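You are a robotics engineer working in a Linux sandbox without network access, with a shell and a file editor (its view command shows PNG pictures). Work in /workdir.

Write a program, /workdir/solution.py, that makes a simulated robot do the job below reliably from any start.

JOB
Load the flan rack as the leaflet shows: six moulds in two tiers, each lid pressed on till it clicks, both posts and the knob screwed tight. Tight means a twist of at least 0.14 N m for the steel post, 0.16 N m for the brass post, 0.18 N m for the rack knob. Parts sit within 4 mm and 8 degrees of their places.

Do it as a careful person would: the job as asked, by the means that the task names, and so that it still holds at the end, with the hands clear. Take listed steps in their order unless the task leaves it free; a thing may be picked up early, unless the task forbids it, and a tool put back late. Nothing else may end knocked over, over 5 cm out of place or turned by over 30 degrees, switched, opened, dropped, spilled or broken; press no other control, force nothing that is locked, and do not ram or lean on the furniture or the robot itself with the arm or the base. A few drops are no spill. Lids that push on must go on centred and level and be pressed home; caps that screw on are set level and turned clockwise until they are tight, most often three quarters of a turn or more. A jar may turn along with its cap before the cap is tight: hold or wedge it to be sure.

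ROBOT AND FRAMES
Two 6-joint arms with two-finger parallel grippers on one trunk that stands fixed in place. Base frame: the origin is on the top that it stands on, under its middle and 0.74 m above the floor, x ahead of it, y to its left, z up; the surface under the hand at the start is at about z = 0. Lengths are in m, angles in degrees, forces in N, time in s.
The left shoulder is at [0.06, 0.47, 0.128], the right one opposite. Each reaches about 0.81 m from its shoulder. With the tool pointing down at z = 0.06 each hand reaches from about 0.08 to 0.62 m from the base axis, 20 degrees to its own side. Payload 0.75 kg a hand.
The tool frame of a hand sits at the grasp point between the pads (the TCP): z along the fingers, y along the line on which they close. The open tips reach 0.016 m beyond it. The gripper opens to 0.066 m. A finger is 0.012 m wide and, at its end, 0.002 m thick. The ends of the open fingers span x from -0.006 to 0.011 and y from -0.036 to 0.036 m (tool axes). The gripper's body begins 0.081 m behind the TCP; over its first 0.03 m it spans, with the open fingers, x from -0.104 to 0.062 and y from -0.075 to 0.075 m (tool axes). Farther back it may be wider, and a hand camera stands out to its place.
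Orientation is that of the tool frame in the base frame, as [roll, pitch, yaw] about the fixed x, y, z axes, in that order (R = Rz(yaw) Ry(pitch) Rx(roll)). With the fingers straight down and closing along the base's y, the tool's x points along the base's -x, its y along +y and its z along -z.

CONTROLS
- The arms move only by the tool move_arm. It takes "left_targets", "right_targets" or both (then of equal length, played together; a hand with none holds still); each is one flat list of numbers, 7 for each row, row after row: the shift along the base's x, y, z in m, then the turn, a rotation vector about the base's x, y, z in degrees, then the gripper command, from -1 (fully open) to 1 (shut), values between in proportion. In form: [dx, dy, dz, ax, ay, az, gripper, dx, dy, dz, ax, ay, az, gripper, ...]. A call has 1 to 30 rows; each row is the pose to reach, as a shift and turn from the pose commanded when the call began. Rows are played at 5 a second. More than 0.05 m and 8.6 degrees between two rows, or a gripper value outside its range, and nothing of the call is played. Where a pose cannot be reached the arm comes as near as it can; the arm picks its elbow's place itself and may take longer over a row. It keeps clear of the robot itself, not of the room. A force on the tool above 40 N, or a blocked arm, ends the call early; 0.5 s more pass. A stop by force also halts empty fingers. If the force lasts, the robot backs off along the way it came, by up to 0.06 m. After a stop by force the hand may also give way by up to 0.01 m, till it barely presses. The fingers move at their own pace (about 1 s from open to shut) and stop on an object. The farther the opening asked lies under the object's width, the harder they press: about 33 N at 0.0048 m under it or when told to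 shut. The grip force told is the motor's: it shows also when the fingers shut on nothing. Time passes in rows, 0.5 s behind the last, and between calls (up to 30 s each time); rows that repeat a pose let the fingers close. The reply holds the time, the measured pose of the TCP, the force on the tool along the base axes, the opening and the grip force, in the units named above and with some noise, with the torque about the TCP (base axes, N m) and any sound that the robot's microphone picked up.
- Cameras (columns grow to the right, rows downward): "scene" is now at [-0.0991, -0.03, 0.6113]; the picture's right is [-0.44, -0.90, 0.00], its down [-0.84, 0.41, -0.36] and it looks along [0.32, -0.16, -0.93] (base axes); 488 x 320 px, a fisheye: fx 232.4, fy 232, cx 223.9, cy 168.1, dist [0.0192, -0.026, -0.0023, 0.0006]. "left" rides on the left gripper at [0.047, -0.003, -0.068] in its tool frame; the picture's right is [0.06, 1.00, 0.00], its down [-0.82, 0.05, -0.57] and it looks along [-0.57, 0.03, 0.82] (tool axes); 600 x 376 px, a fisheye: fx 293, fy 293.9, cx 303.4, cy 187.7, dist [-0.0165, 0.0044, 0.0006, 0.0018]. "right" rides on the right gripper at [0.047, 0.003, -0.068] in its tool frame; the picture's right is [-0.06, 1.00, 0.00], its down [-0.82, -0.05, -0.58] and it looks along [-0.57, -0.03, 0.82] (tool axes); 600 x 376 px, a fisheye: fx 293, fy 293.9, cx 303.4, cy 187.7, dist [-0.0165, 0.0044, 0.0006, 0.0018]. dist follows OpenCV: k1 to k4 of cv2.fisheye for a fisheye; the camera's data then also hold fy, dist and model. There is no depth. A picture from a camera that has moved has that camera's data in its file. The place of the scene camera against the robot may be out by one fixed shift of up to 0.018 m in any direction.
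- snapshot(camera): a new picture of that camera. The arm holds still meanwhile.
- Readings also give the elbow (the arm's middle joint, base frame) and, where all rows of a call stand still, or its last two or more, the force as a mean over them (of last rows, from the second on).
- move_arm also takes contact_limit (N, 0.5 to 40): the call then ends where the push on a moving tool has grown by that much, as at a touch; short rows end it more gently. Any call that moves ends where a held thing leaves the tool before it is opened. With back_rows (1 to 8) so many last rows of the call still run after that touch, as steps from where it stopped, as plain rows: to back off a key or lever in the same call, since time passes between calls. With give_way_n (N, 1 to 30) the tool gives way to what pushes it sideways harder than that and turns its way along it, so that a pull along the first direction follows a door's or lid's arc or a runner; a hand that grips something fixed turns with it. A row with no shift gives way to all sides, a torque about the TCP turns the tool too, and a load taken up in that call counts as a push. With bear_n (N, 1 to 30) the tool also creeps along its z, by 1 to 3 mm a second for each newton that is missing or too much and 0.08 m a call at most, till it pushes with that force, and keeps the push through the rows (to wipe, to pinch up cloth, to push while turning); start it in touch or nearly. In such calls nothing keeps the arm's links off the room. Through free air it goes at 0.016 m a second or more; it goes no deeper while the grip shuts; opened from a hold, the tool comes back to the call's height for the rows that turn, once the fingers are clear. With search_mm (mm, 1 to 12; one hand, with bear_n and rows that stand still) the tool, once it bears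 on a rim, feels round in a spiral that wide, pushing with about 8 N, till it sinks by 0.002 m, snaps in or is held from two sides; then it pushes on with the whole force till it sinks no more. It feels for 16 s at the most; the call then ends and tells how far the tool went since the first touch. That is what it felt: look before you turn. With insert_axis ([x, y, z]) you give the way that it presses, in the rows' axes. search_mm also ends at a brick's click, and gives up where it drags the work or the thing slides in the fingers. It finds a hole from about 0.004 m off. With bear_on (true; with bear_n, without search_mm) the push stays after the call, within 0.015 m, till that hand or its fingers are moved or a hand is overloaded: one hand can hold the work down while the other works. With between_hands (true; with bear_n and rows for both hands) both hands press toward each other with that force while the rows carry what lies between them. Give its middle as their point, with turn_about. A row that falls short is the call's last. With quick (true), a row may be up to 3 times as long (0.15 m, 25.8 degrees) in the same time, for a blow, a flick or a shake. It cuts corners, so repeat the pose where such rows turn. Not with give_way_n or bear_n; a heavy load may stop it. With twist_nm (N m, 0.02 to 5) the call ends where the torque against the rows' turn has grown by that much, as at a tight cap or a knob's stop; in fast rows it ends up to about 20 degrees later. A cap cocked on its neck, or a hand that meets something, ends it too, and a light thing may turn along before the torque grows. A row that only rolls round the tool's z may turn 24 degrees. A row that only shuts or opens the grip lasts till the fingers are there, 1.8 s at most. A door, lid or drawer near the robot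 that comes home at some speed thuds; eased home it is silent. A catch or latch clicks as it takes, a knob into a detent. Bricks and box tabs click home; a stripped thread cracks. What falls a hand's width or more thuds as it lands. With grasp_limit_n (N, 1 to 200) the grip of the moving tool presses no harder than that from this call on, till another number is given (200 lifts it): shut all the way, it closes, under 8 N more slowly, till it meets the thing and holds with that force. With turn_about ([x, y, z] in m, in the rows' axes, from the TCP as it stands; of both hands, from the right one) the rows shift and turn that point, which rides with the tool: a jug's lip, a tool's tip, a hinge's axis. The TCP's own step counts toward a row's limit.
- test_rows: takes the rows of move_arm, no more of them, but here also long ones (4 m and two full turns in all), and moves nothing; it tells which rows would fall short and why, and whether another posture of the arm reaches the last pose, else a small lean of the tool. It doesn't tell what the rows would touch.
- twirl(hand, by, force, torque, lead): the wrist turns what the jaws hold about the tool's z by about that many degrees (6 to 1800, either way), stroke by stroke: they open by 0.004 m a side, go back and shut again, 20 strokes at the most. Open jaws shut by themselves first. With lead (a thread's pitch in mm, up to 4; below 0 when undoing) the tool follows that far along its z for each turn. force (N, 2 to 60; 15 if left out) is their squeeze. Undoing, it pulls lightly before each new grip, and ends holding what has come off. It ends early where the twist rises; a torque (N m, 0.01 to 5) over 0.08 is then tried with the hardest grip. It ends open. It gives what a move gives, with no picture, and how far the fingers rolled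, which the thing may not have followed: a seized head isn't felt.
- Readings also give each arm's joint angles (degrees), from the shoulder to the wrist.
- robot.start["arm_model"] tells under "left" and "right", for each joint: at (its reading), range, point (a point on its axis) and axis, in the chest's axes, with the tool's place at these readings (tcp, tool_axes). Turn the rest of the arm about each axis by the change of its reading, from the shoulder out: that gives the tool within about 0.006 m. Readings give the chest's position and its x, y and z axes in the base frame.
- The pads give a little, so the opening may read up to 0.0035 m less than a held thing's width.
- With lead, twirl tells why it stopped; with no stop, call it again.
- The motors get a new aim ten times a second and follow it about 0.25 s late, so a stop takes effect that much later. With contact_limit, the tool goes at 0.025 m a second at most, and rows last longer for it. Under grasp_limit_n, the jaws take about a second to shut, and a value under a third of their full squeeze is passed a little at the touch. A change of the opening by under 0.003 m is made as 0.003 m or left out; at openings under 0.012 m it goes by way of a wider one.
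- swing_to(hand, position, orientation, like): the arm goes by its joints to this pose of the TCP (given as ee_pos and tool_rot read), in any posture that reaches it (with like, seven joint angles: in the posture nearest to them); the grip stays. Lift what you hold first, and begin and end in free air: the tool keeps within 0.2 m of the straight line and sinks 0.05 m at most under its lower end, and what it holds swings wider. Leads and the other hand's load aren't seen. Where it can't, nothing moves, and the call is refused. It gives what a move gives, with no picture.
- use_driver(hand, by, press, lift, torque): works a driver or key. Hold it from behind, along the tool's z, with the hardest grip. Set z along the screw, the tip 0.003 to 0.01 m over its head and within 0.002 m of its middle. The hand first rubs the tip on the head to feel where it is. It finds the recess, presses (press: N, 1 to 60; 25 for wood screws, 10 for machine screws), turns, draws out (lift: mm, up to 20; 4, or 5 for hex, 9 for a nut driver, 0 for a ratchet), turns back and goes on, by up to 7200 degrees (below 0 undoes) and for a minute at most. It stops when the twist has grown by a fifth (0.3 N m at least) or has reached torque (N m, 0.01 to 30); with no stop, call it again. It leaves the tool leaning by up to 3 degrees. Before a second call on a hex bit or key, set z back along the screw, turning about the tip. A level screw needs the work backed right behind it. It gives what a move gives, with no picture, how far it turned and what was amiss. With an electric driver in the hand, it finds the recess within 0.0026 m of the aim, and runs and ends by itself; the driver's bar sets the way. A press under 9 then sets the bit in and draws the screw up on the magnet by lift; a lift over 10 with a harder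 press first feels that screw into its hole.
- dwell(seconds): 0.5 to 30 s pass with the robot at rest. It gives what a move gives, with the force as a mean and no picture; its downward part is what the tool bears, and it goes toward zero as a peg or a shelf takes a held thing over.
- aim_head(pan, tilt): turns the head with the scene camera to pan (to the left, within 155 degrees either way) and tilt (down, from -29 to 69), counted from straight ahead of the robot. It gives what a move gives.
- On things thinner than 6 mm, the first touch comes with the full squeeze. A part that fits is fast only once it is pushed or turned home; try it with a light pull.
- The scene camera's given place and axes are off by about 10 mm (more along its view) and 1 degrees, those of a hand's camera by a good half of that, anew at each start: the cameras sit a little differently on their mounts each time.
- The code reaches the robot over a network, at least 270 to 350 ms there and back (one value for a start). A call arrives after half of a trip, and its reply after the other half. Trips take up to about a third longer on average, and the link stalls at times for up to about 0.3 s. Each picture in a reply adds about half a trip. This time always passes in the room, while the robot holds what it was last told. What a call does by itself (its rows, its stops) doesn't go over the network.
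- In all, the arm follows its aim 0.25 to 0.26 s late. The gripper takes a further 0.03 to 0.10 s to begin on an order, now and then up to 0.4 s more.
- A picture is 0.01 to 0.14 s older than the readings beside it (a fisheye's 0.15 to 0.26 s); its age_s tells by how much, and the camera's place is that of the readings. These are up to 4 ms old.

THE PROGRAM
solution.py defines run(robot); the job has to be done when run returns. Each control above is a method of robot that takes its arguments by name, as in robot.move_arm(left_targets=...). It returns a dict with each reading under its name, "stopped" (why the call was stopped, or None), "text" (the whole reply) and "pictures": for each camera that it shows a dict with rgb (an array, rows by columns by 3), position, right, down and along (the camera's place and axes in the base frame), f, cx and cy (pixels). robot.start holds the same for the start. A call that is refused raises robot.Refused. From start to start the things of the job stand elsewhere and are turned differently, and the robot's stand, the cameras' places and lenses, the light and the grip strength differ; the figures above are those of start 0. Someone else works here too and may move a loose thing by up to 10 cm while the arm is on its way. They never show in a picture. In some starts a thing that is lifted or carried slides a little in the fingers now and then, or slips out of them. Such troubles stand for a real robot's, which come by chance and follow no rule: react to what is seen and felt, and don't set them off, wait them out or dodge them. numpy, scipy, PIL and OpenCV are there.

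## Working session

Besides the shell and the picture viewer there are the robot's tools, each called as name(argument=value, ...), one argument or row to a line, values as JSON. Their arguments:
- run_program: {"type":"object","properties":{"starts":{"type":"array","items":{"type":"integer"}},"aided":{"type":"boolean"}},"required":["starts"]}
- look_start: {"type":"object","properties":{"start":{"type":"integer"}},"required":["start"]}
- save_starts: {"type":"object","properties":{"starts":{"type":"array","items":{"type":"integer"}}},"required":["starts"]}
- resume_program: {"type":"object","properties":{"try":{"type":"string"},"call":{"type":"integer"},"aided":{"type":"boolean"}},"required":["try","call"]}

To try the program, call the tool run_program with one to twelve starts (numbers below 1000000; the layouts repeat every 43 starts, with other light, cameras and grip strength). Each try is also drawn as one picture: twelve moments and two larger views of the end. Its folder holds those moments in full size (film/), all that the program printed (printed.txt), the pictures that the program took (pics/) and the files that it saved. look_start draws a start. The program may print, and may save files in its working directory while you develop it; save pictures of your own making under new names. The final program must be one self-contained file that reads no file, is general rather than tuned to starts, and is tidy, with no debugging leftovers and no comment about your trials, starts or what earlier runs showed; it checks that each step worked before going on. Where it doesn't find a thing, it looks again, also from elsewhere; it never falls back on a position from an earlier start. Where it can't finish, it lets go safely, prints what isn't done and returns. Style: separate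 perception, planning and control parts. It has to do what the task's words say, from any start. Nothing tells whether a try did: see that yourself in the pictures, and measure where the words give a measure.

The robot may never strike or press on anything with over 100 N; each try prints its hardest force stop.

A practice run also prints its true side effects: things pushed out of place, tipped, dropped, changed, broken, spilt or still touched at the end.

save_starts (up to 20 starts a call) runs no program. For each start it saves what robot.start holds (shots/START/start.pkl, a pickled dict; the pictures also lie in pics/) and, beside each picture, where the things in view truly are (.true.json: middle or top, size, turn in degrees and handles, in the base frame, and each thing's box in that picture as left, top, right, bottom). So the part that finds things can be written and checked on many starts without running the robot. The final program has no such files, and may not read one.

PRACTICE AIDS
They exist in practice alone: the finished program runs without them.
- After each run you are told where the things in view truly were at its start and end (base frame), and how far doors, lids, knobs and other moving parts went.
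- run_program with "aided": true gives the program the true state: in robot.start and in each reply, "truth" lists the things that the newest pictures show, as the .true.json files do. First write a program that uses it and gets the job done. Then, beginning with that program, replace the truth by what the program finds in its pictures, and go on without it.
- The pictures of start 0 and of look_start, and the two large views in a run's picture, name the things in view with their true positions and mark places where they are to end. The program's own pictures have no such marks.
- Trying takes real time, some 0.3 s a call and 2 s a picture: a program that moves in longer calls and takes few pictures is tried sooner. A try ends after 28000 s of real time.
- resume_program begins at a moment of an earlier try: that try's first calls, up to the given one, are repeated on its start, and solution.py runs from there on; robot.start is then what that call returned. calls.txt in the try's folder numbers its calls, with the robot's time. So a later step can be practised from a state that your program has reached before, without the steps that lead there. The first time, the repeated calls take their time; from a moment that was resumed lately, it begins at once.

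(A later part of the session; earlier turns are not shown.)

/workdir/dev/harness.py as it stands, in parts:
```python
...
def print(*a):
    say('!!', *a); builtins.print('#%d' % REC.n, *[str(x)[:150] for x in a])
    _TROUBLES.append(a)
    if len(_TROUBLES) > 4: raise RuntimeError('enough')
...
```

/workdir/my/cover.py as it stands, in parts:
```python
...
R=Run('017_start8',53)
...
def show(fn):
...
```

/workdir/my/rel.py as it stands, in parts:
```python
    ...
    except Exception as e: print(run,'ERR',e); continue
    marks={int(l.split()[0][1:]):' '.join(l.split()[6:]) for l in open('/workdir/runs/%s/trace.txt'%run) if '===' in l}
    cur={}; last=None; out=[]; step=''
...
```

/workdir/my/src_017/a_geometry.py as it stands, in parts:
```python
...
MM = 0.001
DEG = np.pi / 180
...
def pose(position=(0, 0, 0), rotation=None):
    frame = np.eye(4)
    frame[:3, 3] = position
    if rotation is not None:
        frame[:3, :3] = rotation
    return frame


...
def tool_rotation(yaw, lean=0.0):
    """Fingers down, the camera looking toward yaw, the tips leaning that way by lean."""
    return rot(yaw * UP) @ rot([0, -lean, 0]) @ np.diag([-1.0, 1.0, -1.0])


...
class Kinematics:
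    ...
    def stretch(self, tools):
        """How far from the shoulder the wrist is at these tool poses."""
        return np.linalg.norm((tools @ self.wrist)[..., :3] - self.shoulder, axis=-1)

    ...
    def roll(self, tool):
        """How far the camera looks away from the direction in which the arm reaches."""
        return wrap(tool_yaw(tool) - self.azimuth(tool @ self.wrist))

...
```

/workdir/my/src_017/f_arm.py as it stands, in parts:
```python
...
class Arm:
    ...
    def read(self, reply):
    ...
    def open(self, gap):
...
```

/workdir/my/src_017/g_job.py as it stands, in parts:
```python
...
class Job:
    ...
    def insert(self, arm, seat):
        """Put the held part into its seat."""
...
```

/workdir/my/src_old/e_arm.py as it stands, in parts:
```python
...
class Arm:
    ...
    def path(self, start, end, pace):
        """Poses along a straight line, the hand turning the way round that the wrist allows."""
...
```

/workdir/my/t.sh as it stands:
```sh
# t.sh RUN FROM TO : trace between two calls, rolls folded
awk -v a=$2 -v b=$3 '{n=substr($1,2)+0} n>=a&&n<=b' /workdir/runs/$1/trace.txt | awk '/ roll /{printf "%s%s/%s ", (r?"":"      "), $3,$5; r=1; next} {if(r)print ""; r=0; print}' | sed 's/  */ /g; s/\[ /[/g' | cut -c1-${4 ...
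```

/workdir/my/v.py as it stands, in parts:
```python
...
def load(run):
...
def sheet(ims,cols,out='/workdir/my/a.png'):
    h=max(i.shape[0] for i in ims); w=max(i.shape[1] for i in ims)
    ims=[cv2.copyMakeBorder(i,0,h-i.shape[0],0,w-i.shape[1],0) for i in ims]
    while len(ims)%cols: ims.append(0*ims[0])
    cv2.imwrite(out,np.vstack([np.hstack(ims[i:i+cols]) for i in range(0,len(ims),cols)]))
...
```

View /workdir/my/a.png

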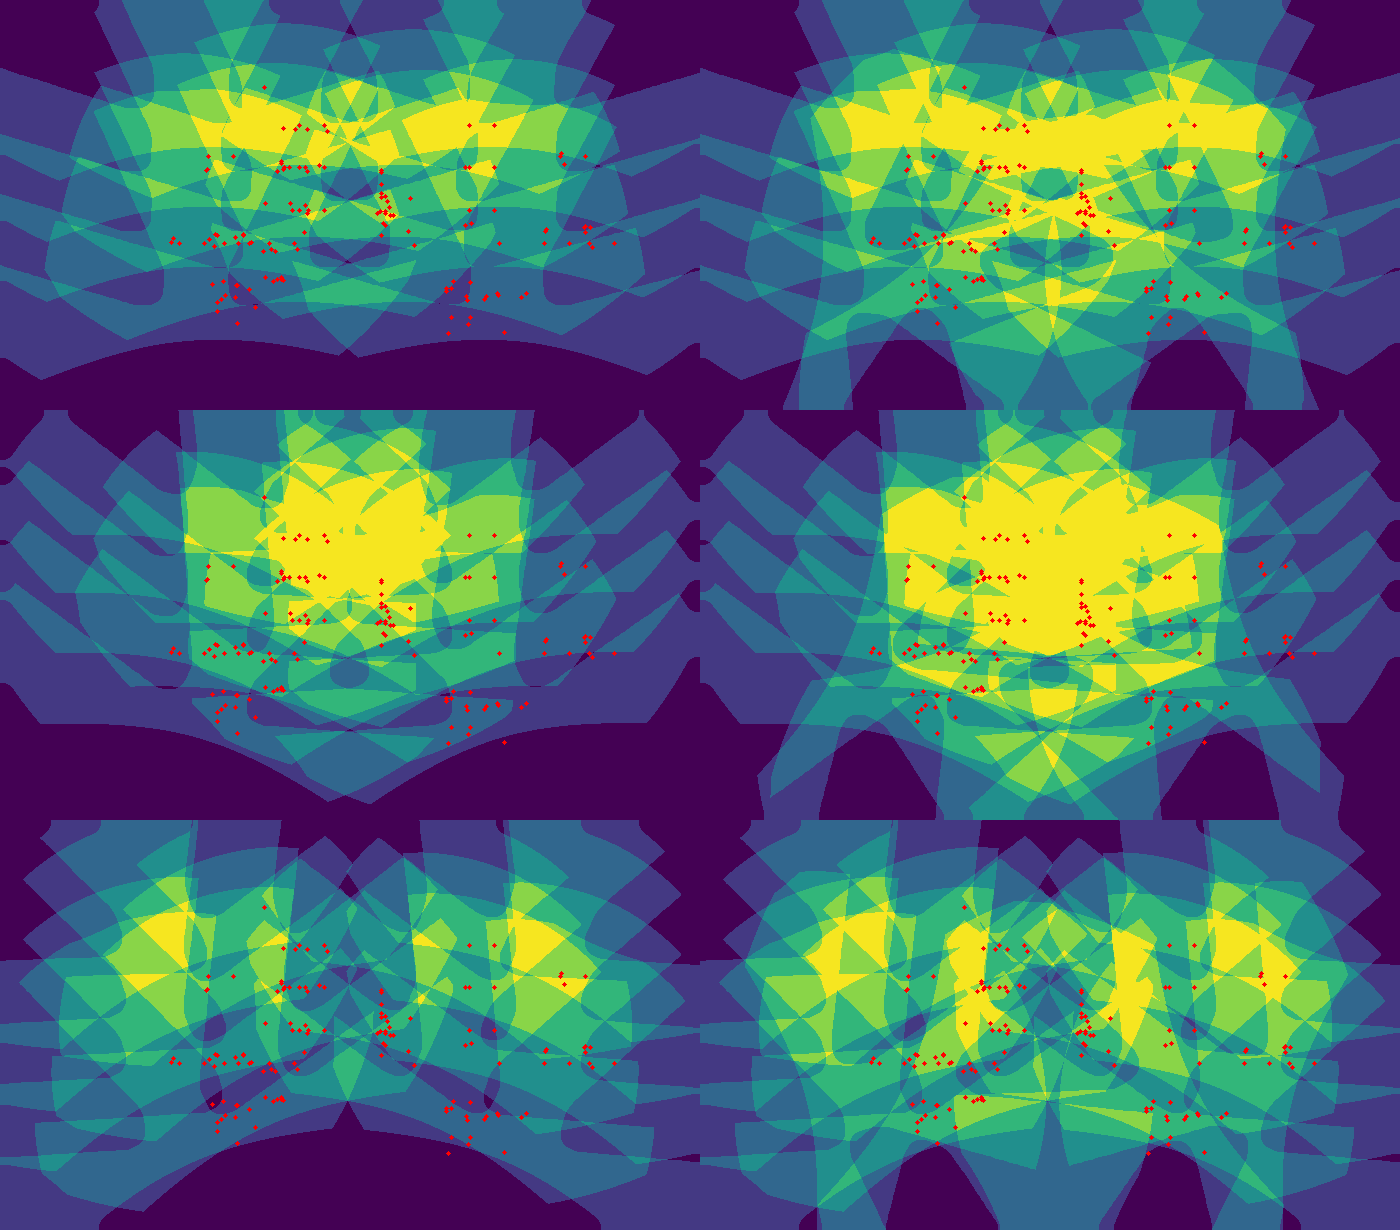

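```bash
cd /workdir && python - <<'E'
import re
s=open('my/cover.py').read()
s=s[:s.index('def new')]
s+='''
def make(P,V):
    def new(kin,variant):
        side = np.sign(kin.shoulder[1])
        shift, yaw = V[variant % 3]
        return [pose([x + shift[0], side * (y + shift[1]), 0.25], tool_rotation(side * (yaw+turn) * DEG, lean * DEG)) for x, y, turn, lean in P]
    return new
V=[((0, 0), 0), ((0.025, 0.02), -8), ((-0.01, -0.025), 8)]
A=make(((0.16,0.23,-165,-4),(0.11,0.31,0,-12),(0.2,0.42,0,0),(0.33,0.4,0,0),(0.42,0.3,0,8),(0.37,0.14,0,12),(0.28,0.25,0,0),(0.25,0.09,0,0),(0.17,0.17,0,-8)),V)
B=make(((0.16,0.23,-165,-4),(0.11,0.31,0,-12),(0.21,0.38,0,0),(0.33,0.38,0,0),(0.42,0.32,0,8),(0.37,0.14,0,12),(0.27,0.13,0,0),(0.17,0.17,0,-8)),V)
sheet([x for p in zip(show(A),show(B)) for x in p],2)
for v in range(3): print([int(R.K['left'].roll(t)/DEG) for t in A(R.K['left'],v)],[int((R.K['left'].longest-R.K['left'].stretch(t))/MM) for t in A(R.K['left'],v)])
'''
open('my/cover.py','w').write(s)
E
python my/cover.py
```

```text
320 [ 0.1 -0.5] [ 0.5  0.4]
0 [  0   1  15  62  70  79  74  19]
1 [  0   7  62  40  71  72  63   5]
2 [   0    3   13   48   54  123   47   29    3]
0 [   0    3   39   71  126   49   32]
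1 [  0   7  79  77  64  73  20]
2 [   0   16   20   87   67  111   18    1]
[-94, 60, 19, 14, 27, 50, 45, 63, 65] [193, 238, 251, 179, 114, 74, 158, 72, 145]
[-109, 43, 2, 1, 14, 38, 31, 51, 52] [199, 237, 242, 166, 104, 76, 154, 77, 148]
[-82, 73, 38, 28, 39, 62, 57, 74, 76] [178, 232, 250, 181, 109, 59, 149, 57, 134]
```

View /workdir/my/a.png

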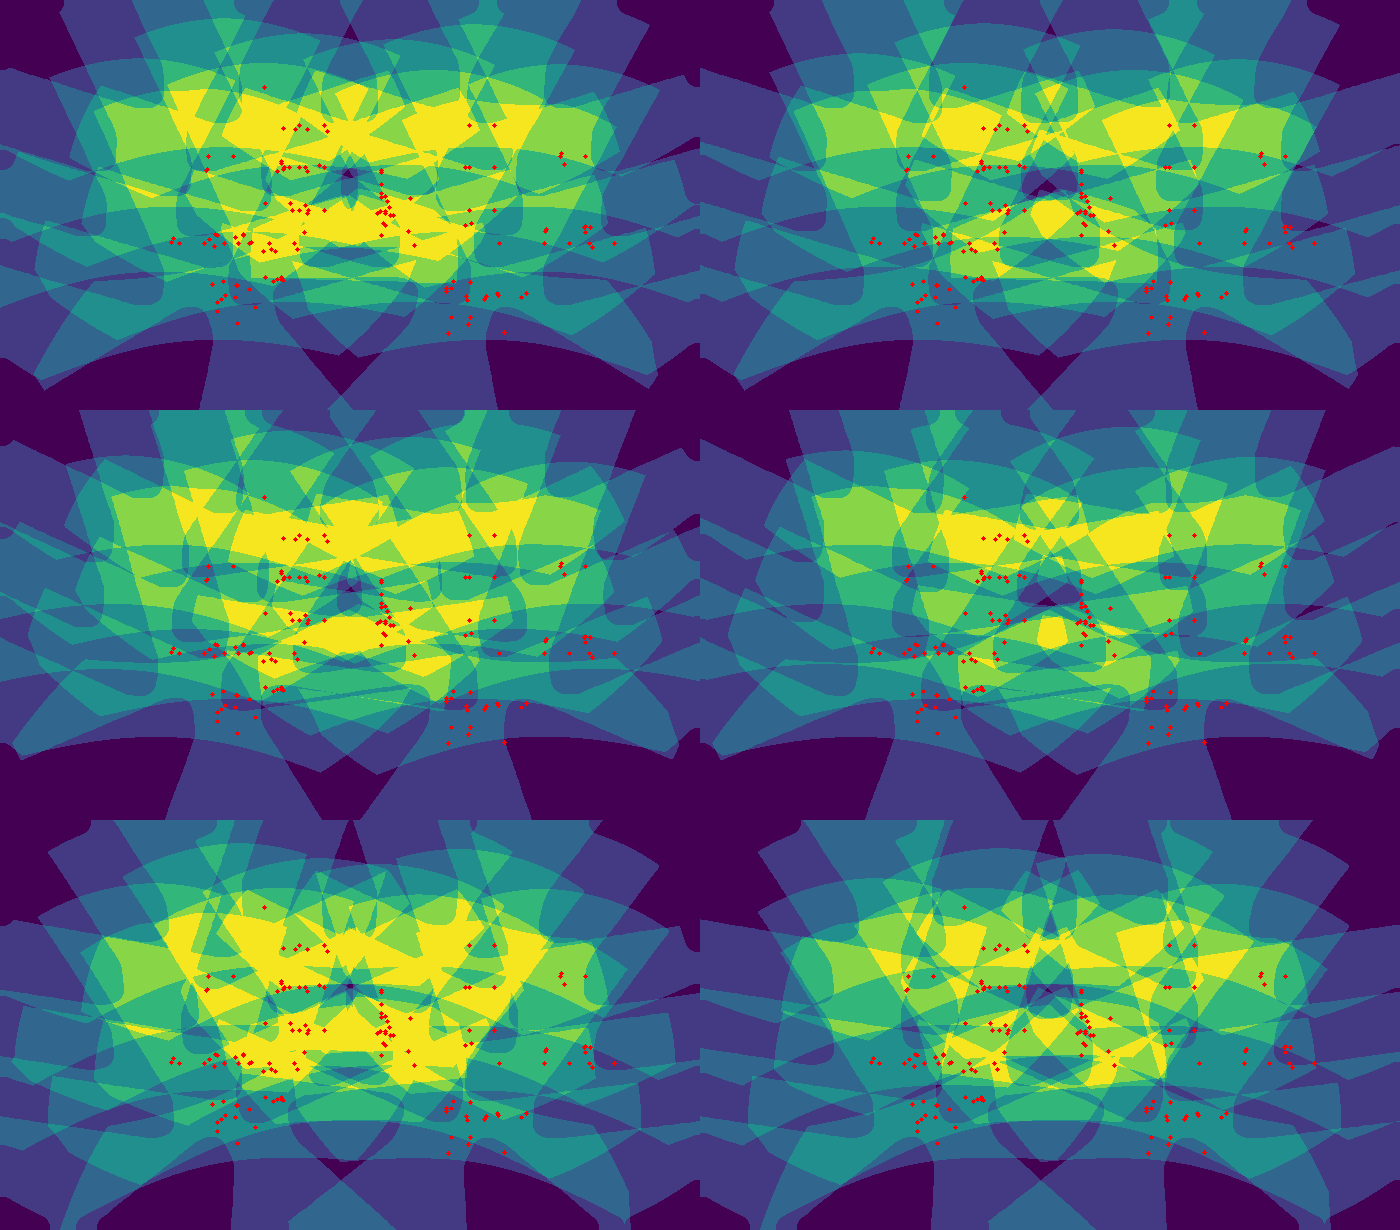

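```bash
cd /workdir && grep -H "!!" runs/0{07,08,09,10,11,13,14,15,16,17}_*/trace.txt 2>/dev/null | sed 's#runs/##; s#/trace.txt##' | cut -c1-190 | grep -v "no mould is in view" | head -70; cat my/ev.py
```

```text
010_start0:#92 !! Trouble: the mould does not sit in its place.
010_start0:#212 !! Trouble: the lid does not click.
010_start0:#581 !! Trouble: the right arm was stopped: stopped in row 3 (right hand): the held thing left the tool; the commanded pose is now the measured one.
010_start0:#760 !! Trouble: the lid does not click.
010_start0:#822 !! Trouble: the lid does not click.
010_start0:#954 !! Trouble: the cover does not sit in its place.
010_start0:#984 !! Trouble: the rack is not in view.
010_start0:#1014 !! Trouble: the rack is not in view.
010_start0:#1044 !! Trouble: the rack is not in view.
010_start0:#1074 !! Trouble: the rack is not in view.
010_start0:#1104 !! Trouble: the rack is not in view.
010_start0:#1105 !! Not done: put on a cover, put on a knob.
010_start3:#165 !! Trouble: the lid does not click.
010_start3:#227 !! Trouble: the lid does not click.
010_start3:#287 !! Trouble: the lid does not click.
010_start3:#374 !! Trouble: the lid does not click.
010_start3:#457 !! Trouble: the lid does not click.
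010_start3:#462 !! Trouble: the right arm was stopped: stopped in row 5 (right hand): the force on the tool passed its limit at 52 N (the readings are from after the stop); the commanded pos
010_start3:#466 !! Trouble: the right arm was stopped: stopped in row 4 (right hand): the force on the tool passed its limit at 47 N (the readings are from after the stop); the commanded pos
010_start3:#470 !! Trouble: the right arm was stopped: stopped in row 4 (right hand): the force on the tool passed its limit at 50 N (the readings are from after the stop); the commanded pos
010_start3:#474 !! Trouble: the right arm was stopped: stopped in row 4 (right hand): the force on the tool passed its limit at 48 N (the readings are from after the stop); the commanded pos
010_start3:#478 !! Trouble: the right arm was stopped: stopped in row 4 (right hand): the force on the tool passed its limit at 48 N (the readings are from after the stop); the commanded pos
010_start3:#482 !! Trouble: the right arm was stopped: stopped in row 4 (right hand): the force on the tool passed its limit at 46 N (the readings are from after the stop); the commanded pos
010_start3:#482 !! Not done: put on a lid, put on a steel post, put on a shelf, put on a brass post, put on a mould, put on a mould, put on a mould, put on a lid, put on a lid, put on a lid,
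010_start5:#164 !! Trouble: the lid does not sit in its place.
010_start5:#216 !! Trouble: the lid does not click.
010_start5:#273 !! Trouble: the lid does not click.
010_start5:#332 !! Trouble: the lid does not click.
010_start5:#393 !! Trouble: the lid does not click.
010_start5:#458 !! Trouble: the lid does not click.
010_start5:#469 !! Not done: put on a lid, put on a lid, put on a lid, put on a steel post, put on a shelf, put on a brass post, put on a mould, put on a mould, put on a mould, put on a lid,
010_start7:#145 !! Trouble: the lid does not click.
010_start7:#449 !! Trouble: the brass post is not on its stud.
010_start7:#489 !! Trouble: the brass post is not on its stud.
010_start7:#529 !! Trouble: the brass post is not on its stud.
010_start7:#561 !! Trouble: the rack is not in view.
010_start7:#599 !! Trouble: the brass post is not on its stud.
010_start7:#639 !! Trouble: the brass post is not on its stud.
010_start7:#642 !! Not done: tighten the brass post, put on a mould, put on a mould, put on a mould, put on a lid, put on a lid, put on a lid, put on a cover, put on a knob.
011_start12:#814 !! Trouble: the fingers do not get round the lid.
011_start12:#931 !! Trouble: the knob is not on its stud.
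011_start12:#971 !! Trouble: the knob is not on its stud.
011_start12:#1011 !! Trouble: the knob is not on its stud.
011_start12:#1051 !! Trouble: the knob is not on its stud.
011_start12:#1091 !! Trouble: the knob is not on its stud.
011_start12:#1131 !! Trouble: the knob is not on its stud.
011_start12:#1134 !! Not done: tighten the knob.
011_start16:#277 !! Trouble: the steel post is not on its stud.
011_start16:#317 !! Trouble: the steel post is not on its stud.
011_start16:#357 !! Trouble: the steel post is not on its stud.
011_start16:#397 !! Trouble: the steel post is not on its stud.
011_start16:#437 !! Trouble: the steel post is not on its stud.
011_start16:#477 !! Trouble: the steel post is not on its stud.
011_start16:#480 !! Not done: tighten the steel post, put on a shelf, put on a brass post, put on a mould, put on a mould, put on a mould, put on a lid, put on a lid, put on a lid, put on a 
011_start3:#502 !! Trouble: the brass post is not on its stud.
011_start3:#542 !! Trouble: the brass post is not on its stud.
011_start3:#582 !! Trouble: the brass post is not on its stud.
011_start3:#622 !! Trouble: the brass post is not on its stud.
011_start3:#662 !! Trouble: the brass post is not on its stud.
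011_start3:#702 !! Trouble: the brass post is not on its stud.
011_start3:#705 !! Not done: tighten the brass post, put on a mould, put on a mould, put on a mould, put on a lid, put on a lid, put on a lid, put on a cover, put on a knob.
011_start5:#557 !! Trouble: the brass post is not on its stud.
011_start5:#1118 !! The rack is loaded.
013_start16:#516 !! Trouble: the shelf does not find its way in.
013_start16:#1217 !! The rack is loaded.
013_start3:#89 !! Trouble: the mould is not where it was seen.
013_start3:#1060 !! Trouble: the fingers have not got the knob.
013_start3:#1111 !! Trouble: the fingers have not got the knob.
013_start3:#1304 !! The rack is loaded.
017_start1:#133 !! Trouble: the mould is not where it was seen.
import sys; sys.path.insert(0,'/workdir/my')
from v import *
run,a,b,name=sys.argv[1],int(sys.argv[2]),int(sys.argv[3]),sys.argv[4]
L,C=load(run)
for n in range(a,b+1):
    l=C.get(n)
    if not l or not l.get('r'): continue
    r,kw=l['r'],l['kw']; s=kw.get('hand') or kw.get('camera') or ('left' if 'left_targets' in kw else 'right')
    T=[t for t in r.get('truth',[]) if t['name']==name]
    if s+'_ee_pos' not in r: continue
    p=np.array(r[s+'_ee_pos']); t=min(T,key=lambda t:np.linalg.norm(np.array(t['centre'])-p),default=None)
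    print(n,l['name'][:4],s[0],len(kw.get(s+'_targets',[]))//7,'t %.1f'%r['t'],(p*1e3).round().astype(int),'gap %.1f'%(r[s+'_finger_gap']*1e3),r[s+'_grip_force'],r.get('heard') or '',t and ((np.array(t['centre'])*1e3).round().astype(int),round(t['foot_top_z'][0]*1e3),t['tilt'],t['yaw']))
```

```bash
cd /workdir && grep -H "!!" runs/017_*/trace.txt | sed 's#runs/##; s#/trace.txt##' | cut -c1-150 | grep -v "no mould is in view"; python my/ev.py 010_start0 574 582 'brass post' | cut -c1-150; for r in runs/01[0-7]_*; do grep -h "sight_held" $r/trace.txt 2>/dev/null | sed 's/ post//; s/[][]/ /g' | awk -v r=${r#runs/} '{d=sqrt($10*$10+$11*$11+$12*$12); a=sqrt($13*$13+$14*$14); if (d>4||a>5) print r,$1,$3,"sup",$7,"d",$10,$11,$12,"a",$13,$14,$15}'; done
```

```text
017_start1:#133 !! Trouble: the mould is not where it was seen.
017_start1:#303 !! Trouble: the right arm was stopped: stopped in row 6 (right hand): the held thing left the tool; the commanded pose is now the meas
017_start1:#867 !! Trouble: the cover is not where it was seen.
017_start1:#1078 !! The rack is loaded.
017_start2:#1057 !! The rack is loaded.
017_start3:#1021 !! The rack is loaded.
017_start4:#832 !! Trouble: the right arm was stopped: stopped in row 7 (right hand): the held thing left the tool; the commanded pose is now the meas
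017_start4:#868 !! Trouble: the cover is not where it was seen.
017_start4:#902 !! Trouble: the cover is not where it was seen.
017_start4:#936 !! Trouble: the cover is not where it was seen.
017_start4:#970 !! Trouble: the cover is not where it was seen.
017_start6:#378 !! Trouble: the right arm was stopped: stopped in row 1 (right hand): the held thing left the tool; the commanded pose is now the meas
017_start6:#501 !! Trouble: the right arm was stopped: stopped in row 6 (right hand): the held thing left the tool; the commanded pose is now the meas
017_start6:#1012 !! Trouble: the right arm was stopped: stopped in row 6 (right hand): the held thing left the tool; the commanded pose is now the mea
017_start6:#1274 !! The rack is loaded.
574 move r 2 t 1077.2 [331 -70 147] gap 29.0 0.0  None
575 move r 2 t 1078.6 [329 -70 147] gap 29.0 0.0  None
576 move r 2 t 1079.9 [329 -69 148] gap 29.0 0.1  None
577 move r 1 t 1080.9 [330 -68 148] gap 29.0 0.1  None
578 move r 3 t 1082.6 [330 -69 147] gap 17.9 33.4  None
579 move r 3 t 1084.1 [326 -67 147] gap 18.2 33.1  None
580 move r 3 t 1085.7 [337 -72 148] gap 17.9 32.7  None
581 move r 3 t 1087.8 [348 -69 153] gap 0.0 25.7  None
582 swin r 0 t 1088.9 [351 -69 153] gap 0.0 25.7  None
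010_start0 #138 mould sup 0.81 d -1.5 -1.7 10.4 a 0.3 -0.1 -0.
010_start0 #161 mould sup 0.79 d 0.2 -0.6 5.2 a -1.1 -0.5 0.
010_start3 #70 mould sup 0.51 d 0.5 1.1 -4. a -0.2 0.5 0.
010_start3 #169 lid sup 0.74 d -0.8 -2.7 0.4 a -8.4 1.4 0.
010_start7 #248 lid sup 0.49 d -0.2 0.6 -3.8 a 6.4 -4.7 0.
010_start7 #437 brass sup 0.42 d 4.8 6. -7.8 a 19.6 -9.4 0.2
011_start12 #859 lid sup 0.80 d 1.4 2.4 -1.5 a 8.4 -5.7 0.2
011_start16 #73 mould sup 0.65 d 1.5 1.9 -4.4 a 2.9 -1.9 -0.
011_start16 #126 mould sup 0.71 d 0.1 -0.4 -5.3 a 0.1 -0. -0.
013_start16 #235 steel sup 0.70 d -0. 3.1 -4.3 a 2.3 -0.2 0.
017_start1 #762 mould sup 0.58 d -0.6 0.2 -8.8 a -0.3 0. 0.
017_start2 #659 mould sup 0.65 d -3. -2.3 -2.7 a 0.3 -0.2 -0.
017_start4 #124 mould sup 0.57 d -0.4 2.4 -14.9 a 2.6 0.3 0.
017_start4 #146 mould sup 0.59 d 0.7 -0.3 -9.5 a 1.1 -1.8 -0.
017_start4 #726 mould sup 0.65 d -4.2 -2.1 0.4 a -0.9 0.9 0.1
```

```bash
cd /workdir && python my/ev.py 017_start4 824 834 'rack cover' | cut -c1-150; python my/ev.py 017_start6 1008 1013 'rack cover' | cut -c1-150;  python my/ev.py 017_start6 497 502 'brass post' | cut -c1-150; python - <<'E'
import sys; sys.path.insert(0,'/workdir/my')
from v import *
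np.set_printoptions(precision=3,suppress=True,linewidth=200)
L,C=load('017_start4')
print(np.array(C[832]['kw']['right_targets']).reshape(-1,7)[:10]); print(C[832]['r']['text'][:900])
for t in C[868]['r'].get('truth',[]) or C[867]['r'].get('truth',[]): print({k:v for k,v in t.items() if k in('name','centre','foot_top_z','tilt','size')})
E
```

```text
825 move r 9 t 1501.0 [ 410 -474   45] gap 40.0 0.1  (array([ 406, -472,   13]), 6, 0, -90.0)
827 move r 2 t 1503.3 [ 409 -474   39] gap 40.0 0.0  (array([ 406, -472,   13]), 6, 0, -90.0)
828 move r 5 t 1505.2 [ 409 -473   25] gap 40.0 0.1  (array([ 406, -472,   13]), 6, 0, -90.0)
829 move r 1 t 1506.2 [ 408 -473   25] gap 40.0 0.1  (array([ 406, -472,   13]), 6, 0, -90.0)
830 move r 3 t 1508.2 [ 408 -473   25] gap 21.1 33.0  (array([ 406, -472,   13]), 6, 0, -90.0)
831 move r 6 t 1510.5 [ 408 -474   48] gap 21.1 33.1  (array([ 405, -472,   36]), 28, 0, -90.0)
832 move r 20 t 1513.1 [ 380 -360  112] gap 0.0 25.4  (array([ 393, -410,   30]), -2, 12, -78.0)
833 swin r 0 t 1514.2 [ 380 -360  112] gap 0.0 25.0  (array([ 393, -410,   30]), -2, 12, -78.0)
834 move r 2 t 1515.7 [ 380 -360  112] gap 14.0 0.0  (array([ 393, -410,   30]), -2, 12, -78.0)
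1008 move r 5 t 1718.1 [ 409 -422   26] gap 40.3 0.1  (array([ 406, -422,   13]), 6, 0, -90.0)
1009 move r 2 t 1719.4 [ 408 -420   26] gap 40.3 0.0  (array([ 406, -422,   13]), 6, 0, -90.0)
1010 move r 1 t 1720.4 [ 408 -420   26] gap 40.3 0.1  (array([ 406, -422,   13]), 6, 0, -90.0)
1011 move r 3 t 1722.2 [ 408 -420   26] gap 21.1 33.6  (array([ 406, -421,   13]), 6, 0, -90.0)
1012 move r 6 t 1724.3 [ 408 -421   50] gap 0.0 24.3  (array([ 405, -422,   13]), 6, 0, -91.0)
1013 swin r 0 t 1725.3 [ 407 -421   50] gap 0.0 24.1  (array([ 405, -422,   13]), 6, 0, -91.0)
497 move r 2 t 898.0 [ 312 -304   60] gap 37.5 0.1  None
498 move r 2 t 899.2 [ 312 -306   60] gap 37.5 0.0  None
499 move r 1 t 900.2 [ 311 -306   60] gap 37.5 0.1  None
500 move r 3 t 902.0 [ 311 -306   60] gap 18.0 32.9  None
501 move r 6 t 903.7 [ 309 -306   81] gap 4.7 32.8  None
502 swin r 0 t 904.7 [ 309 -306   81] gap 4.7 32.9  None
[[-0.001 -0.     0.023 -0.048 -0.025 -0.087  1.   ]
 [-0.013  0.025  0.029 -0.107  0.958  4.235  1.   ]
 [-0.017  0.048  0.029 -0.084  0.609  8.236  1.   ]
 [-0.023  0.071  0.029 -0.103  0.592 12.223  1.   ]
 [-0.025  0.095  0.044 -0.045 -0.099 16.178  1.   ]
 [-0.031  0.118  0.062 -0.037 -0.139 20.119  1.   ]
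 [-0.038  0.141  0.091 -0.058 -0.194 24.011  1.   ]
 [-0.045  0.164  0.119 -0.046 -0.24  27.893  1.   ]
 [-0.05   0.188  0.125 -0.407  1.007 31.833  1.   ]
 [-0.056  0.211  0.137 -0.431  0.966 35.781  1.   ]]
t: 1513.1
left_ee_pos: [0.2219, 0.3722, 0.2441]
left_tool_rot: [179.5, 2.5, -178.2]
left_contact_force: [0.4, 0.5, 0.4]
left_wrist_torque: [0.0, 0.02, -0.02]
left_finger_gap: 0.0659
left_grip_force: 0.1
left_joint angles: [33.0, -33.4, 0.0, 117.2, -1.8, 94.4, 34.6]
left_elbow: [-0.0368, 0.533, 0.411]
right_ee_pos: [0.3801, -0.3596, 0.112]
right_tool_rot: [-178.3, -1.8, -170.6]
right_contact_force: [-1.0, -1.3, -0.4]
right_wrist_torque: [0.12, -0.09, 0.09]
right_finger_gap: 0.0
right_grip_force: 25.4
right_joint angles: [19.8, 1.8, 0.0, 110.7, -1.5, 69.7, 10.9]
right_elbow: [0.125, -0.4469, 0.4261]
right joints allow a turn about the tool's z of: [160.0, -180.0]
chest position: [-0.0001, -0.0001, 0.128]
chest axes: [[1.0, 0.0, 0.0], [0.0, 1.0, 0.0], [0.0, 0.0, 1.0]]
head pan, tilt: [8.1, 65.3]
stopped in row 7 (right hand): the held thing left the tool; the commanded pose is now the measu
{'name': 'flan rack base', 'centre': [0.322, -0.122, 0.013], 'size': [0.18, 0.18, 0.026], 'tilt': 0, 'foot_top_z': [0.0, 0.026]}
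{'name': 'flan mould', 'centre': [0.267, -0.114, 0.035], 'size': [0.054, 0.054, 0.042], 'tilt': 0, 'foot_top_z': [0.014, 0.056]}
{'name': 'flan mould', 'centre': [0.358, -0.077, 0.106], 'size': [0.054, 0.054, 0.042], 'tilt': 0, 'foot_top_z': [0.085, 0.127]}
{'name': 'flan mould', 'centre': [0.342, -0.174, 0.035], 'size': [0.054, 0.054, 0.042], 'tilt': 0, 'foot_top_z': [0.014, 0.056]}
{'name': 'flan mould', 'centre': [0.357, -0.079, 0.035], 'size': [0.054, 0.054, 0.042], 'tilt': 0, 'foot_top_z': [0.014, 0.056]}
{'name': 'flan mould', 'centre': [0.268, -0.114, 0.106], 'size': [0.054, 0.054, 0.042], 'tilt': 0, 'foot_top_z': [0.085, 0.127]}
{'name': 'flan mould', 'centre': [0.344, -0.173, 0.106], 'size': [0.054, 0.054, 0.042], 'tilt': 0, 'foot_top_z': [0.085, 0.127]}
{'name': 'rack shelf', 'centre': [0.323, -0.122, 0.089], 'size': [0.18, 0.18, 0.014], 'tilt': 0, 'foot_top_z': [0.082, 0.096]}
{'name': 'rack cover', 'centre': [0.393, -0.41, 0.03], 'size': [0.18, 0.18, 0.014], 'tilt': 12, 'foot_top_z': [-0.002, 0.063]}
{'name': 'mould lid', 'centre': [0.267, -0.114, 0.062], 'size': [0.06, 0.06, 0.021], 'tilt': 0, 'foot_top_z': [0.051, 0.072]}
{'name': 'mould lid', 'centre': [0.357, -0.079, 0.062], 'size': [0.06, 0.06, 0.021], 'tilt': 0, 'foot_top_z': [0.051, 0.072]}
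{'name': 'mould lid', 'centre': [0.358, -0.077, 0.132], 'size': [0.06, 0.06, 0.021], 'tilt': 0, 'foot_top_z': [0.122, 0.143]}
{'name': 'mould lid', 'centre': [0.344, -0.173, 0.132], 'size': [0.06, 0.06, 0.021], 'tilt': 0, 'foot_top_z': [0.122, 0.143]}
{'name': 'mould lid', 'centre': [0.342, -0.174, 0.062], 'size': [0.06, 0.06, 0.021], 'tilt': 0, 'foot_top_z': [0.051, 0.072]}
{'name': 'mould lid', 'centre': [0.268, -0.114, 0.132], 'size': [0.06, 0.06, 0.021], 'tilt': 0, 'foot_top_z': [0.122, 0.143]}
{'name': 'steel post', 'centre': [0.322, -0.122, 0.06], 'size': [0.019, 0.019, 0.092], 'tilt': 0, 'foot_top_z': [0.014, 0.106]}
```

```bash
cd /workdir && python my/v.py 017_start4 $(python - <<'E'
import sys; sys.path.insert(0,'/workdir/my')
from v import *
L,C=load('017_start4')
s=[n for n in C if C[n]['name']=='snapshot' and 815<n<870 and C[n]['kw']['camera']=='right']
print(','.join('%db'%n for n in [s[0],s[1],s[3],s[4],s[5],s[-1]]))
E
) 3 0.9
```

```text
(no output)
```

View /workdir/my/a.png

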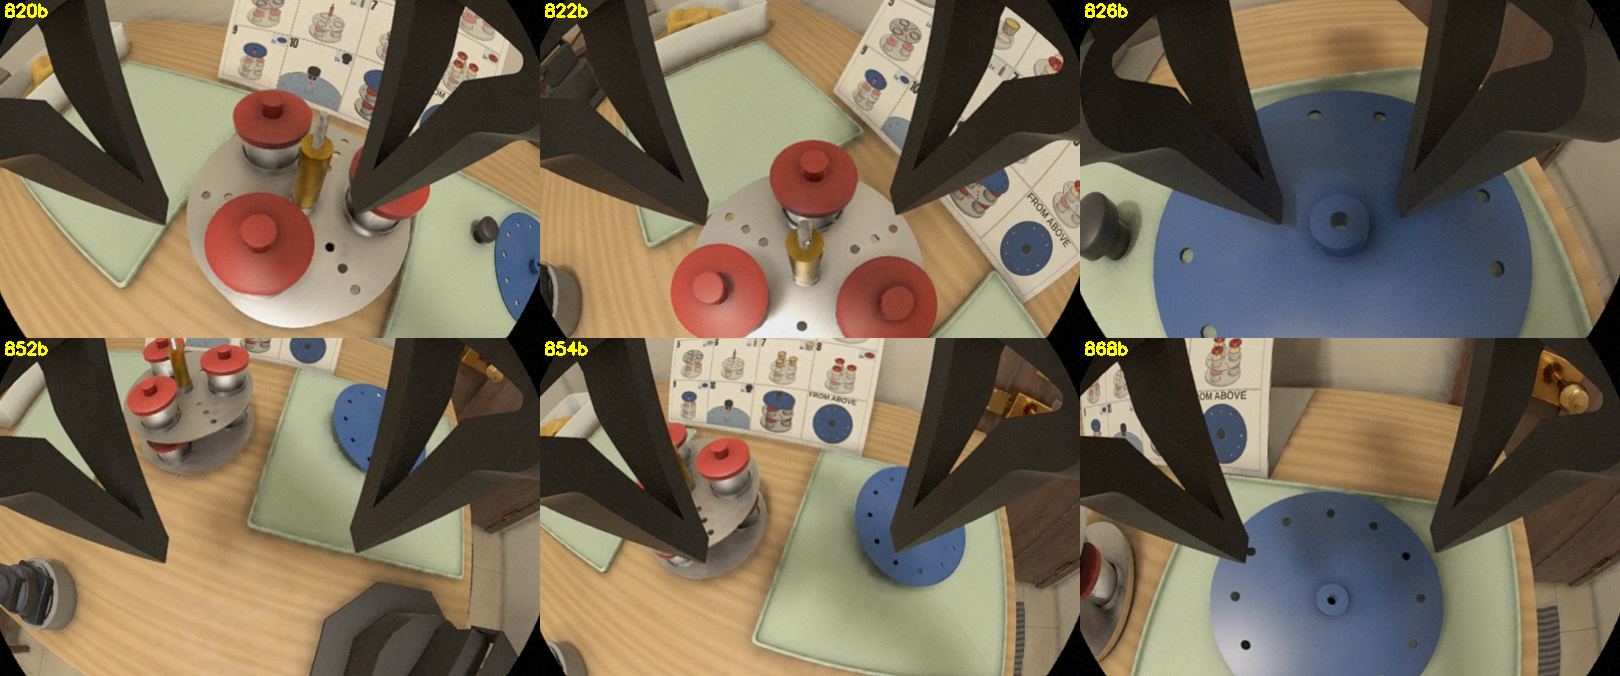

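```bash
cd /workdir && sh my/t.sh 017_start6 335 380 150 | grep -v "settle\|> "; echo; sh my/t.sh 017_start8 520 575 190 | grep -v "settle\|> "
```

```text
 -108/-0.12 
#336 sight steel post shot 336 sup 0.58 64 d [-0.2 -0.2 -1. ] [0.1 0.3 -0. ]
#340 shut gap 18.00 N 33.20
#340 regrip h 1.54 N 40 true [350. -65.] z 15.0 tilt 0 yaw 170.0 r 0.0 ang 22.0 dyaw -59.1 base [350. -65.] -172.0 | plate true [350. -65.] z 0.0 tilt
 20/0.11 20/0.11 20/0.11 20/0.10 20/0.07 20/0.10 20/0.13 20/0.15 20/0.15 20/0.16 20/0.16 20/0.07 20/0.15 20/0.11 20/0.12 20/0.26 3/0.29 
#357 wound 0.00 idle 0.12
 -108/-0.09 -108/-0.10 -108/-0.09 
#363 sight steel post shot 363 sup 0.75 82 d [0.7 0.7 -1. ] [0.3 0.3 -0. ]
#365 shut gap 18.00 N 32.90
#365 regrip h 0.50 N 40 true [350. -65.] z 14.0 tilt 0 yaw -151.0 r 0.0 ang 22.0 dyaw 21.0 base [350. -65.] -172.0 | plate true [350. -65.] z 0.0 tilt
 20/0.33 4/0.28 4/0.30 4/0.31 4/0.33 4/0.21 4/0.32 4/0.28 4/0.18 20/0.21 4/0.24 4/0.14 
#378 !! Trouble: the right arm was stopped: stopped in row 1 (right hand): the held thing left the tool; the commanded pose is now the measured one.

 20/0.09 20/0.07 20/0.05 20/0.09 20/0.05 20/0.10 20/0.08 20/0.10 20/0.04 20/0.09 20/0.09 20/0.09 20/0.15 4/0.11 
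#533 wound 0.00 idle 0.08
 -108/-0.08 -108/-0.09 -108/-0.06 
#539 sight brass post shot 539 sup 0.66 73 d [-0.1 0.2 -0.1] [-0.2 0.2 0. ]
#542 shut gap 18.20 N 28.70
#542 regrip h 0.39 N 40 | plate true [287. -82.] z 82.0 tilt 0 yaw -178.0 r 0.0 ang 30.0 dyaw 2.0 base [287. -82.] -180.0
 20/0.09 20/0.08 20/0.07 20/0.08 20/0.11 20/0.13 20/0.08 20/0.08 20/0.12 20/0.10 20/0.12 20/0.07 20/0.09 20/0.07 20/0.09 20/0.22 4/0.22 
#559 wound 0.00 idle 0.08
 -108/-0.07 -108/-0.06 -108/-0.04 
#565 sight brass post shot 565 sup 0.68 75 d [-0.5 -0.7 -1.8] [-0.1 -0. 0. ]
#568 shut gap 18.20 N 29.20
#568 regrip h -1.37 N 40 | plate true [287. -82.] z 82.0 tilt 0 yaw -178.0 r 0.0 ang 30.0 dyaw 2.0 base [287. -82.] -180.0
 20/0.25 4/0.28 4/0.29 4/0.32 
#572 wound 0.22 idle 0.08
#575 === t 1028 cpu 47 put on a mould 8
#575 choose left mould at [258. 266. 6.] lean 0 yaw -50 cost 0 spot [154. 32.] seat [335.8 -114.2 84.1]
```

```bash
cd /workdir && for s in 1 2 3 4 6 8; do echo start $s; awk '/=== .*tighten/{printf "\n%s %s:",$9,$10} /regrip h/{printf " | h%s N%s",$4,$6; on=1} /roll/{if(on && $3>0) printf " %s:%s",$3,$5} /wound/{printf " =%s(i%s)",$3,$5; on=0}' runs/017_start$s/trace.txt | sed 's/:0\./:./g; s/\(| h[0-9.-]* N[0-9.]*\)\( [0-9]*:[.0-9-]*\)* =0.00(i[0-9.]*) |/\1 |/g'; echo; done | cut -c1-900
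```

```text
start 1

steel post: | h3.65 N40 | h2.77 N40 60:.15 60:.12 60:.12 60:.09 60:.11 23:.13 =0.00(i0.12) | h1.90 N40 | h1.73 N40 20:.08 20:.16 20:.16 20:.16 20:.12 20:.15 20:.15 20:.15 20:.12 20:.15 20:.14 20:.12 20:.11 20:.09 20:.14 20:.33 3:.34 =0.00(i0.12) | h0.16 N40 20:.41 1:.33 4:.34 =0.24(i0.12)
brass post: | h2.55 N40 | h1.11 N40 20:.12 20:.16 20:.16 20:.18 20:.12 20:.13 20:.13 20:.14 20:.14 20:.14 20:.11 20:.09 20:.12 20:.14 20:.10 20:.14 4:.18 =0.00(i0.12) | h0.34 N40 | h-0.10 N40 20:.14 20:.13 20:.15 20:.13 20:.14 20:.10 20:.13 20:.14 20:.12 20:.14 20:.09 20:.12 20:.10 20:.16 20:.11 20:.15 4:.17 =0.00(i0.13) | h-1.01 N40 20:.12 20:.15 20:.27 4:.28 4:.36 1:.36 1:.34 =0.23(i0.13)
knob 1: | h6.01 N20 | h5.13 N20 60:.21 4:.14 60:.13 60:.14 60:.21 4:.15 60:.13 16:.15 =0.00(i0.13) | h4.33 N20 | h3.24 N20 60:.16 60:.13 60:.14 60:.12 60:.15 24:.14 =0.00(i0.13) | h2.29 N20 | h1.90 N20 20:.14 20:.14 20:.11 20:.15 20:.16 20:.16 20:.13 20:.12 20:.17 20:.15 20:.14 20:.11 20:.15 20:.14 20:.12 20:.17 3:.19 =0.00(i0.13) | h0.56 N20 20:.14 20:.14 20:.14 20:.29 4:.32 4:.31 4:.38 1:.33 4:.42 =0.25(i0.13)
start 2

steel post: | h3.88 N40 | h3.19 N40 60:.07 60:.11 60:.11 60:.13 60:.09 24:.10 =0.00(i0.09) | h2.58 N40 | h1.23 N40 20:.08 20:.13 20:.11 20:.07 20:.14 20:.08 20:.09 20:.12 20:.10 20:.10 20:.10 20:.07 20:.13 20:.06 20:.14 20:.28 4:.22 =0.00(i0.09) | h0.28 N40 20:.26 4:.20 4:.28 4:.33 1:.29 =0.22(i0.09)
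brass post: | h2.24 N40 | h1.43 N40 20:.10 20:.09 20:.08 20:.10 20:.07 20:.09 20:.07 20:.12 20:.12 20:.09 20:.09 20:.07 20:.09 20:.14 20:.09 20:.09 3:.11 =0.00(i0.09) | h0.47 N40 | h-0.22 N40 20:.08 20:.11 20:.09 20:.07 20:.14 20:.08 20:.07 20:.09 20:.12 20:.12 20:.06 20:.10 20:.11 20:.11 20:.09 20:.17 4:.25 =0.00(i0.09) | h-1.44 N40 20:.28 4:.22 4:.27 4:.27 4:.26 4:.25 4:.22 4:.26 4:.34 =0.19(i0.09) | h-0.94 N50.00 20:.25 4:.24 4:.18 4:.32 1:.26 4:.30 4:.25 4:.20 4:.25 =0.15(i0.09) | h-1.00 N62.50 20:.31 1:.29 4:.20 4:.21 4:.28 4:.33 1:.25 4:.25 4:.21 =0.15(i0.09) | h-1.10 N78.12 20:.33 1:.27 4:.26 4:.24 4:.28 4:.31 1:.30 1:.30 =0.22(i0.09)
knob 1: | h4.84 N20 | h4.82 N20 60:.13 60:.09 60:.12 60:.11 60:.10 24:.10 =0.00(i0.09) | h4.29 N20 | h2.96 N20 60:.11 60:.08 60:.07 60:.08 60:.07 24:.11 =0.00(i0.09) | h1.86 N20 | h1.44 N20 20:.12 20:.11 20:.14 20:.11 20:.10 20:.12 20:.10 20:.14 20:.08 20:.11 20:.12 20:.12 20:.11 20:.12 20:.09 20:.12 4:.13 =0.00(i0.09) | h0.63 N20 20:.10 20:.11 20:.14 20:.28 4:.32 1:.29 4:.36 =0.23(i0.09)
start 3

steel post: | h3.68 N40 | h2.92 N40 60:.08 60:.18 4:.17 4:.15 60:.13 60:.07 60:.13 16:.09 =0.00(i0.10) | h2.30 N40 | h0.77 N40 20:.10 20:.15 20:.12 20:.13 20:.12 20:.15 20:.10 20:.13 20:.11 20:.14 20:.11 20:.15 20:.11 20:.11 20:.13 20:.29 4:.33 =0.00(i0.11) | h0.23 N40 20:.33 1:.35 1:.33 =0.23(i0.11)
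brass post: | h2.08 N40 | h1.45 N40 20:.13 20:.15 20:.12 20:.10 20:.09 20:.13 20:.14 20:.14 20:.13 20:.10 20:.09 20:.11 20:.13 20:.10 20:.12 20:.11 4:.13 =0.00(i0.11) | h0.78 N40 | h-0.05 N40 20:.12 20:.14 20:.13 20:.11 20:.13 20:.12 20:.12 20:.12 20:.12 20:.11 20:.13 20:.13 20:.13 20:.11 20:.12 20:.10 4:.11 =0.00(i0.11) | h-1.24 N40 20:.13 20:.11 20:.15 20:.17 20:.15 20:.13 20:.15 20:.22 4:.26 4:.28 4:.36 1:.33 4:.28 4:.23 4:.24 4:.32 =0.15(i0.11) | h-1.46 N50.00 20:.22 4:.26 4:.32 4:.34 1:.34 =0.22(i0.11)
knob 1: | h6.13 N20 | h4.97 N20 60:.18 60:.17 60:.12 60:.11 60:.15 24:.14 =0.00(i0.11) | h4.27 N20 | h3.16 N20 60:.16 60:.19 4:.15 60:.10 60:.10 60:.12 20:.12 =0.00(i0.12) | h2.35 N20 | h2.30 N20 60:.14 60:.16 60:.16 60:.09 60:.08 24:.12 =0.00(i0.12) | h0.49 N20 20:.12 20:.15 20:.14 20:.27 4:.32 4:.35 1:.28 4:.40 =0.23(i0.11)
start 4

steel post: | h3.87 N40 | h2.83 N40 60:.14 60:.14 60:.12 60:.14 60:.11 24:.10 =0.00(i0.12) | h2.22 N40 | h1.36 N40 20:.12 20:.11 20:.13 20:.16 20:.14 20:.12 20:.13 20:.15 20:.14 20:.13 20:.11 20:.10 20:.13 20:.15 20:.13 20:.27 4:.35 =0.00(i0.12) | h0.19 N40 20:.29 4:.35 1:.33 4:.36 =0.22(i0.12)
brass post: | h2.39 N40 | h1.34 N40 20:.14 20:.13 20:.10 20:.13 20:.12 20:.11 20:.15 20:.11 20:.15 20:.12 20:.10 20:.13 20:.12 20:.14 20:.13 20:.15 4:.13 =0.00(i0.12) | h0.70 N40 | h-0.33 N40 20:.13 20:.14 20:.14 20:.13 20:.09 20:.14 20:.15 20:.13 20:.14 20:.10 20:.14 20:.13 20:.12 20:.14 20:.13 20:.25 4:.28 =0.00(i0.12) | h-1.70 N40 20:.34 1:.34 1:.35 =0.22(i0.12)
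start 6

steel post: | h4.61 N40 | h3.06 N40 60:.11 60:.11 60:.15 60:.11 60:.17 24:.16 =0.00(i0.13) | h2.54 N40 | h1.54 N40 20:.11 20:.11 20:.11 20:.10 20:.07 20:.10 20:.13 20:.15 20:.15 20:.16 20:.16 20:.07 20:.15 20:.11 20:.12 20:.26 3:.29 =0.00(i0.12) | h0.50 N40 20:.33 4:.28 4:.30 4:.31 4:.33 4:.21 4:.32 4:.28 4:.18 20:.21 4:.24 4:.14
steel post: | h-0.21 N40 20:.34 1:.33 4:.27 4:.27 4:.37 1:.31 4:.33 =0.22(i0.12)
brass post: | h2.36 N40 | h2.12 N40 60:.11 60:.16 60:.14 60:.13 60:.09 23:.13 =0.00(i0.12) | h1.30 N40 | h-0.48 N40 20:.11 20:.15 20:.15 20:.13 20:.09 20:.11 20:.15 20:.10 20:.12 20:.10 20:.15 20:.10 20:.11 20:.13 20:.15 20:.10 4:.13 =0.00(i0.12) | h-1.31 N40 20:.09 20:.13 20:.15 20:.14 20:.13 20:.10 20:.20 4:.29 4:.28 4:.37 1:.35 1:.34 =0.24(i0.12)
knob 1: | h6.25 N20 | h5.22 N20 60:.16 60:.15 60:.17 60:.11 60:.12 24:.13 =0.00(i0.12) | h4.34 N20 | h3.22 N20 60:.17 60:.12 60:.14 60:.14 60:.15 23:.12 =0.00(i0.12) | h2.36 N20 | h1.28 N20 20:.13 20:.13 20:.10 20:.16 20:.14 20:.13 20:.15 20:.13 20:.16 20:.14 20:.10 20:.13 20:.12 20:.15 20:.15 20:.11 4:.14 =0.00(i0.12) | h0.66 N20 20:.14 20:.17 20:.14 20:.27 4:.29 4:.34 1:.31 4:.36 1:.35 =0.22(i0.12)
start 8

steel post: | h4.20 N40 | h3.42 N40 60:.06 60:.08 60:.10 60:.10 60:.08 24:.05 =0.00(i0.08) | h2.69 N40 | h2.08 N40 60:.08 60:.09 60:.10 60:.10 60:.05 24:.17 =0.00(i0.08) | h1.16 N40 20:.30 1:.32 1:.28 =0.23(i0.07)
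brass post: | h2.46 N40 | h1.08 N40 20:.09 20:.06 20:.11 20:.14 20:.07 20:.10 20:.07 20:.10 20:.11 20:.09 20:.13 20:.05 20:.08 20:.11 20:.13 20:.05 4:.09 =0.00(i0.08) | h0.45 N40 | h0.39 N40 20:.09 20:.08 20:.07 20:.08 20:.11 20:.13 20:.08 20:.08 20:.12 20:.10 20:.12 20:.07 20:.09 20:.07 20:.09 20:.22 4:.22 =0.00(i0.08) | h-1.37 N40 20:.25 4:.28 4:.29 4:.32 =0.22(i0.08)
```

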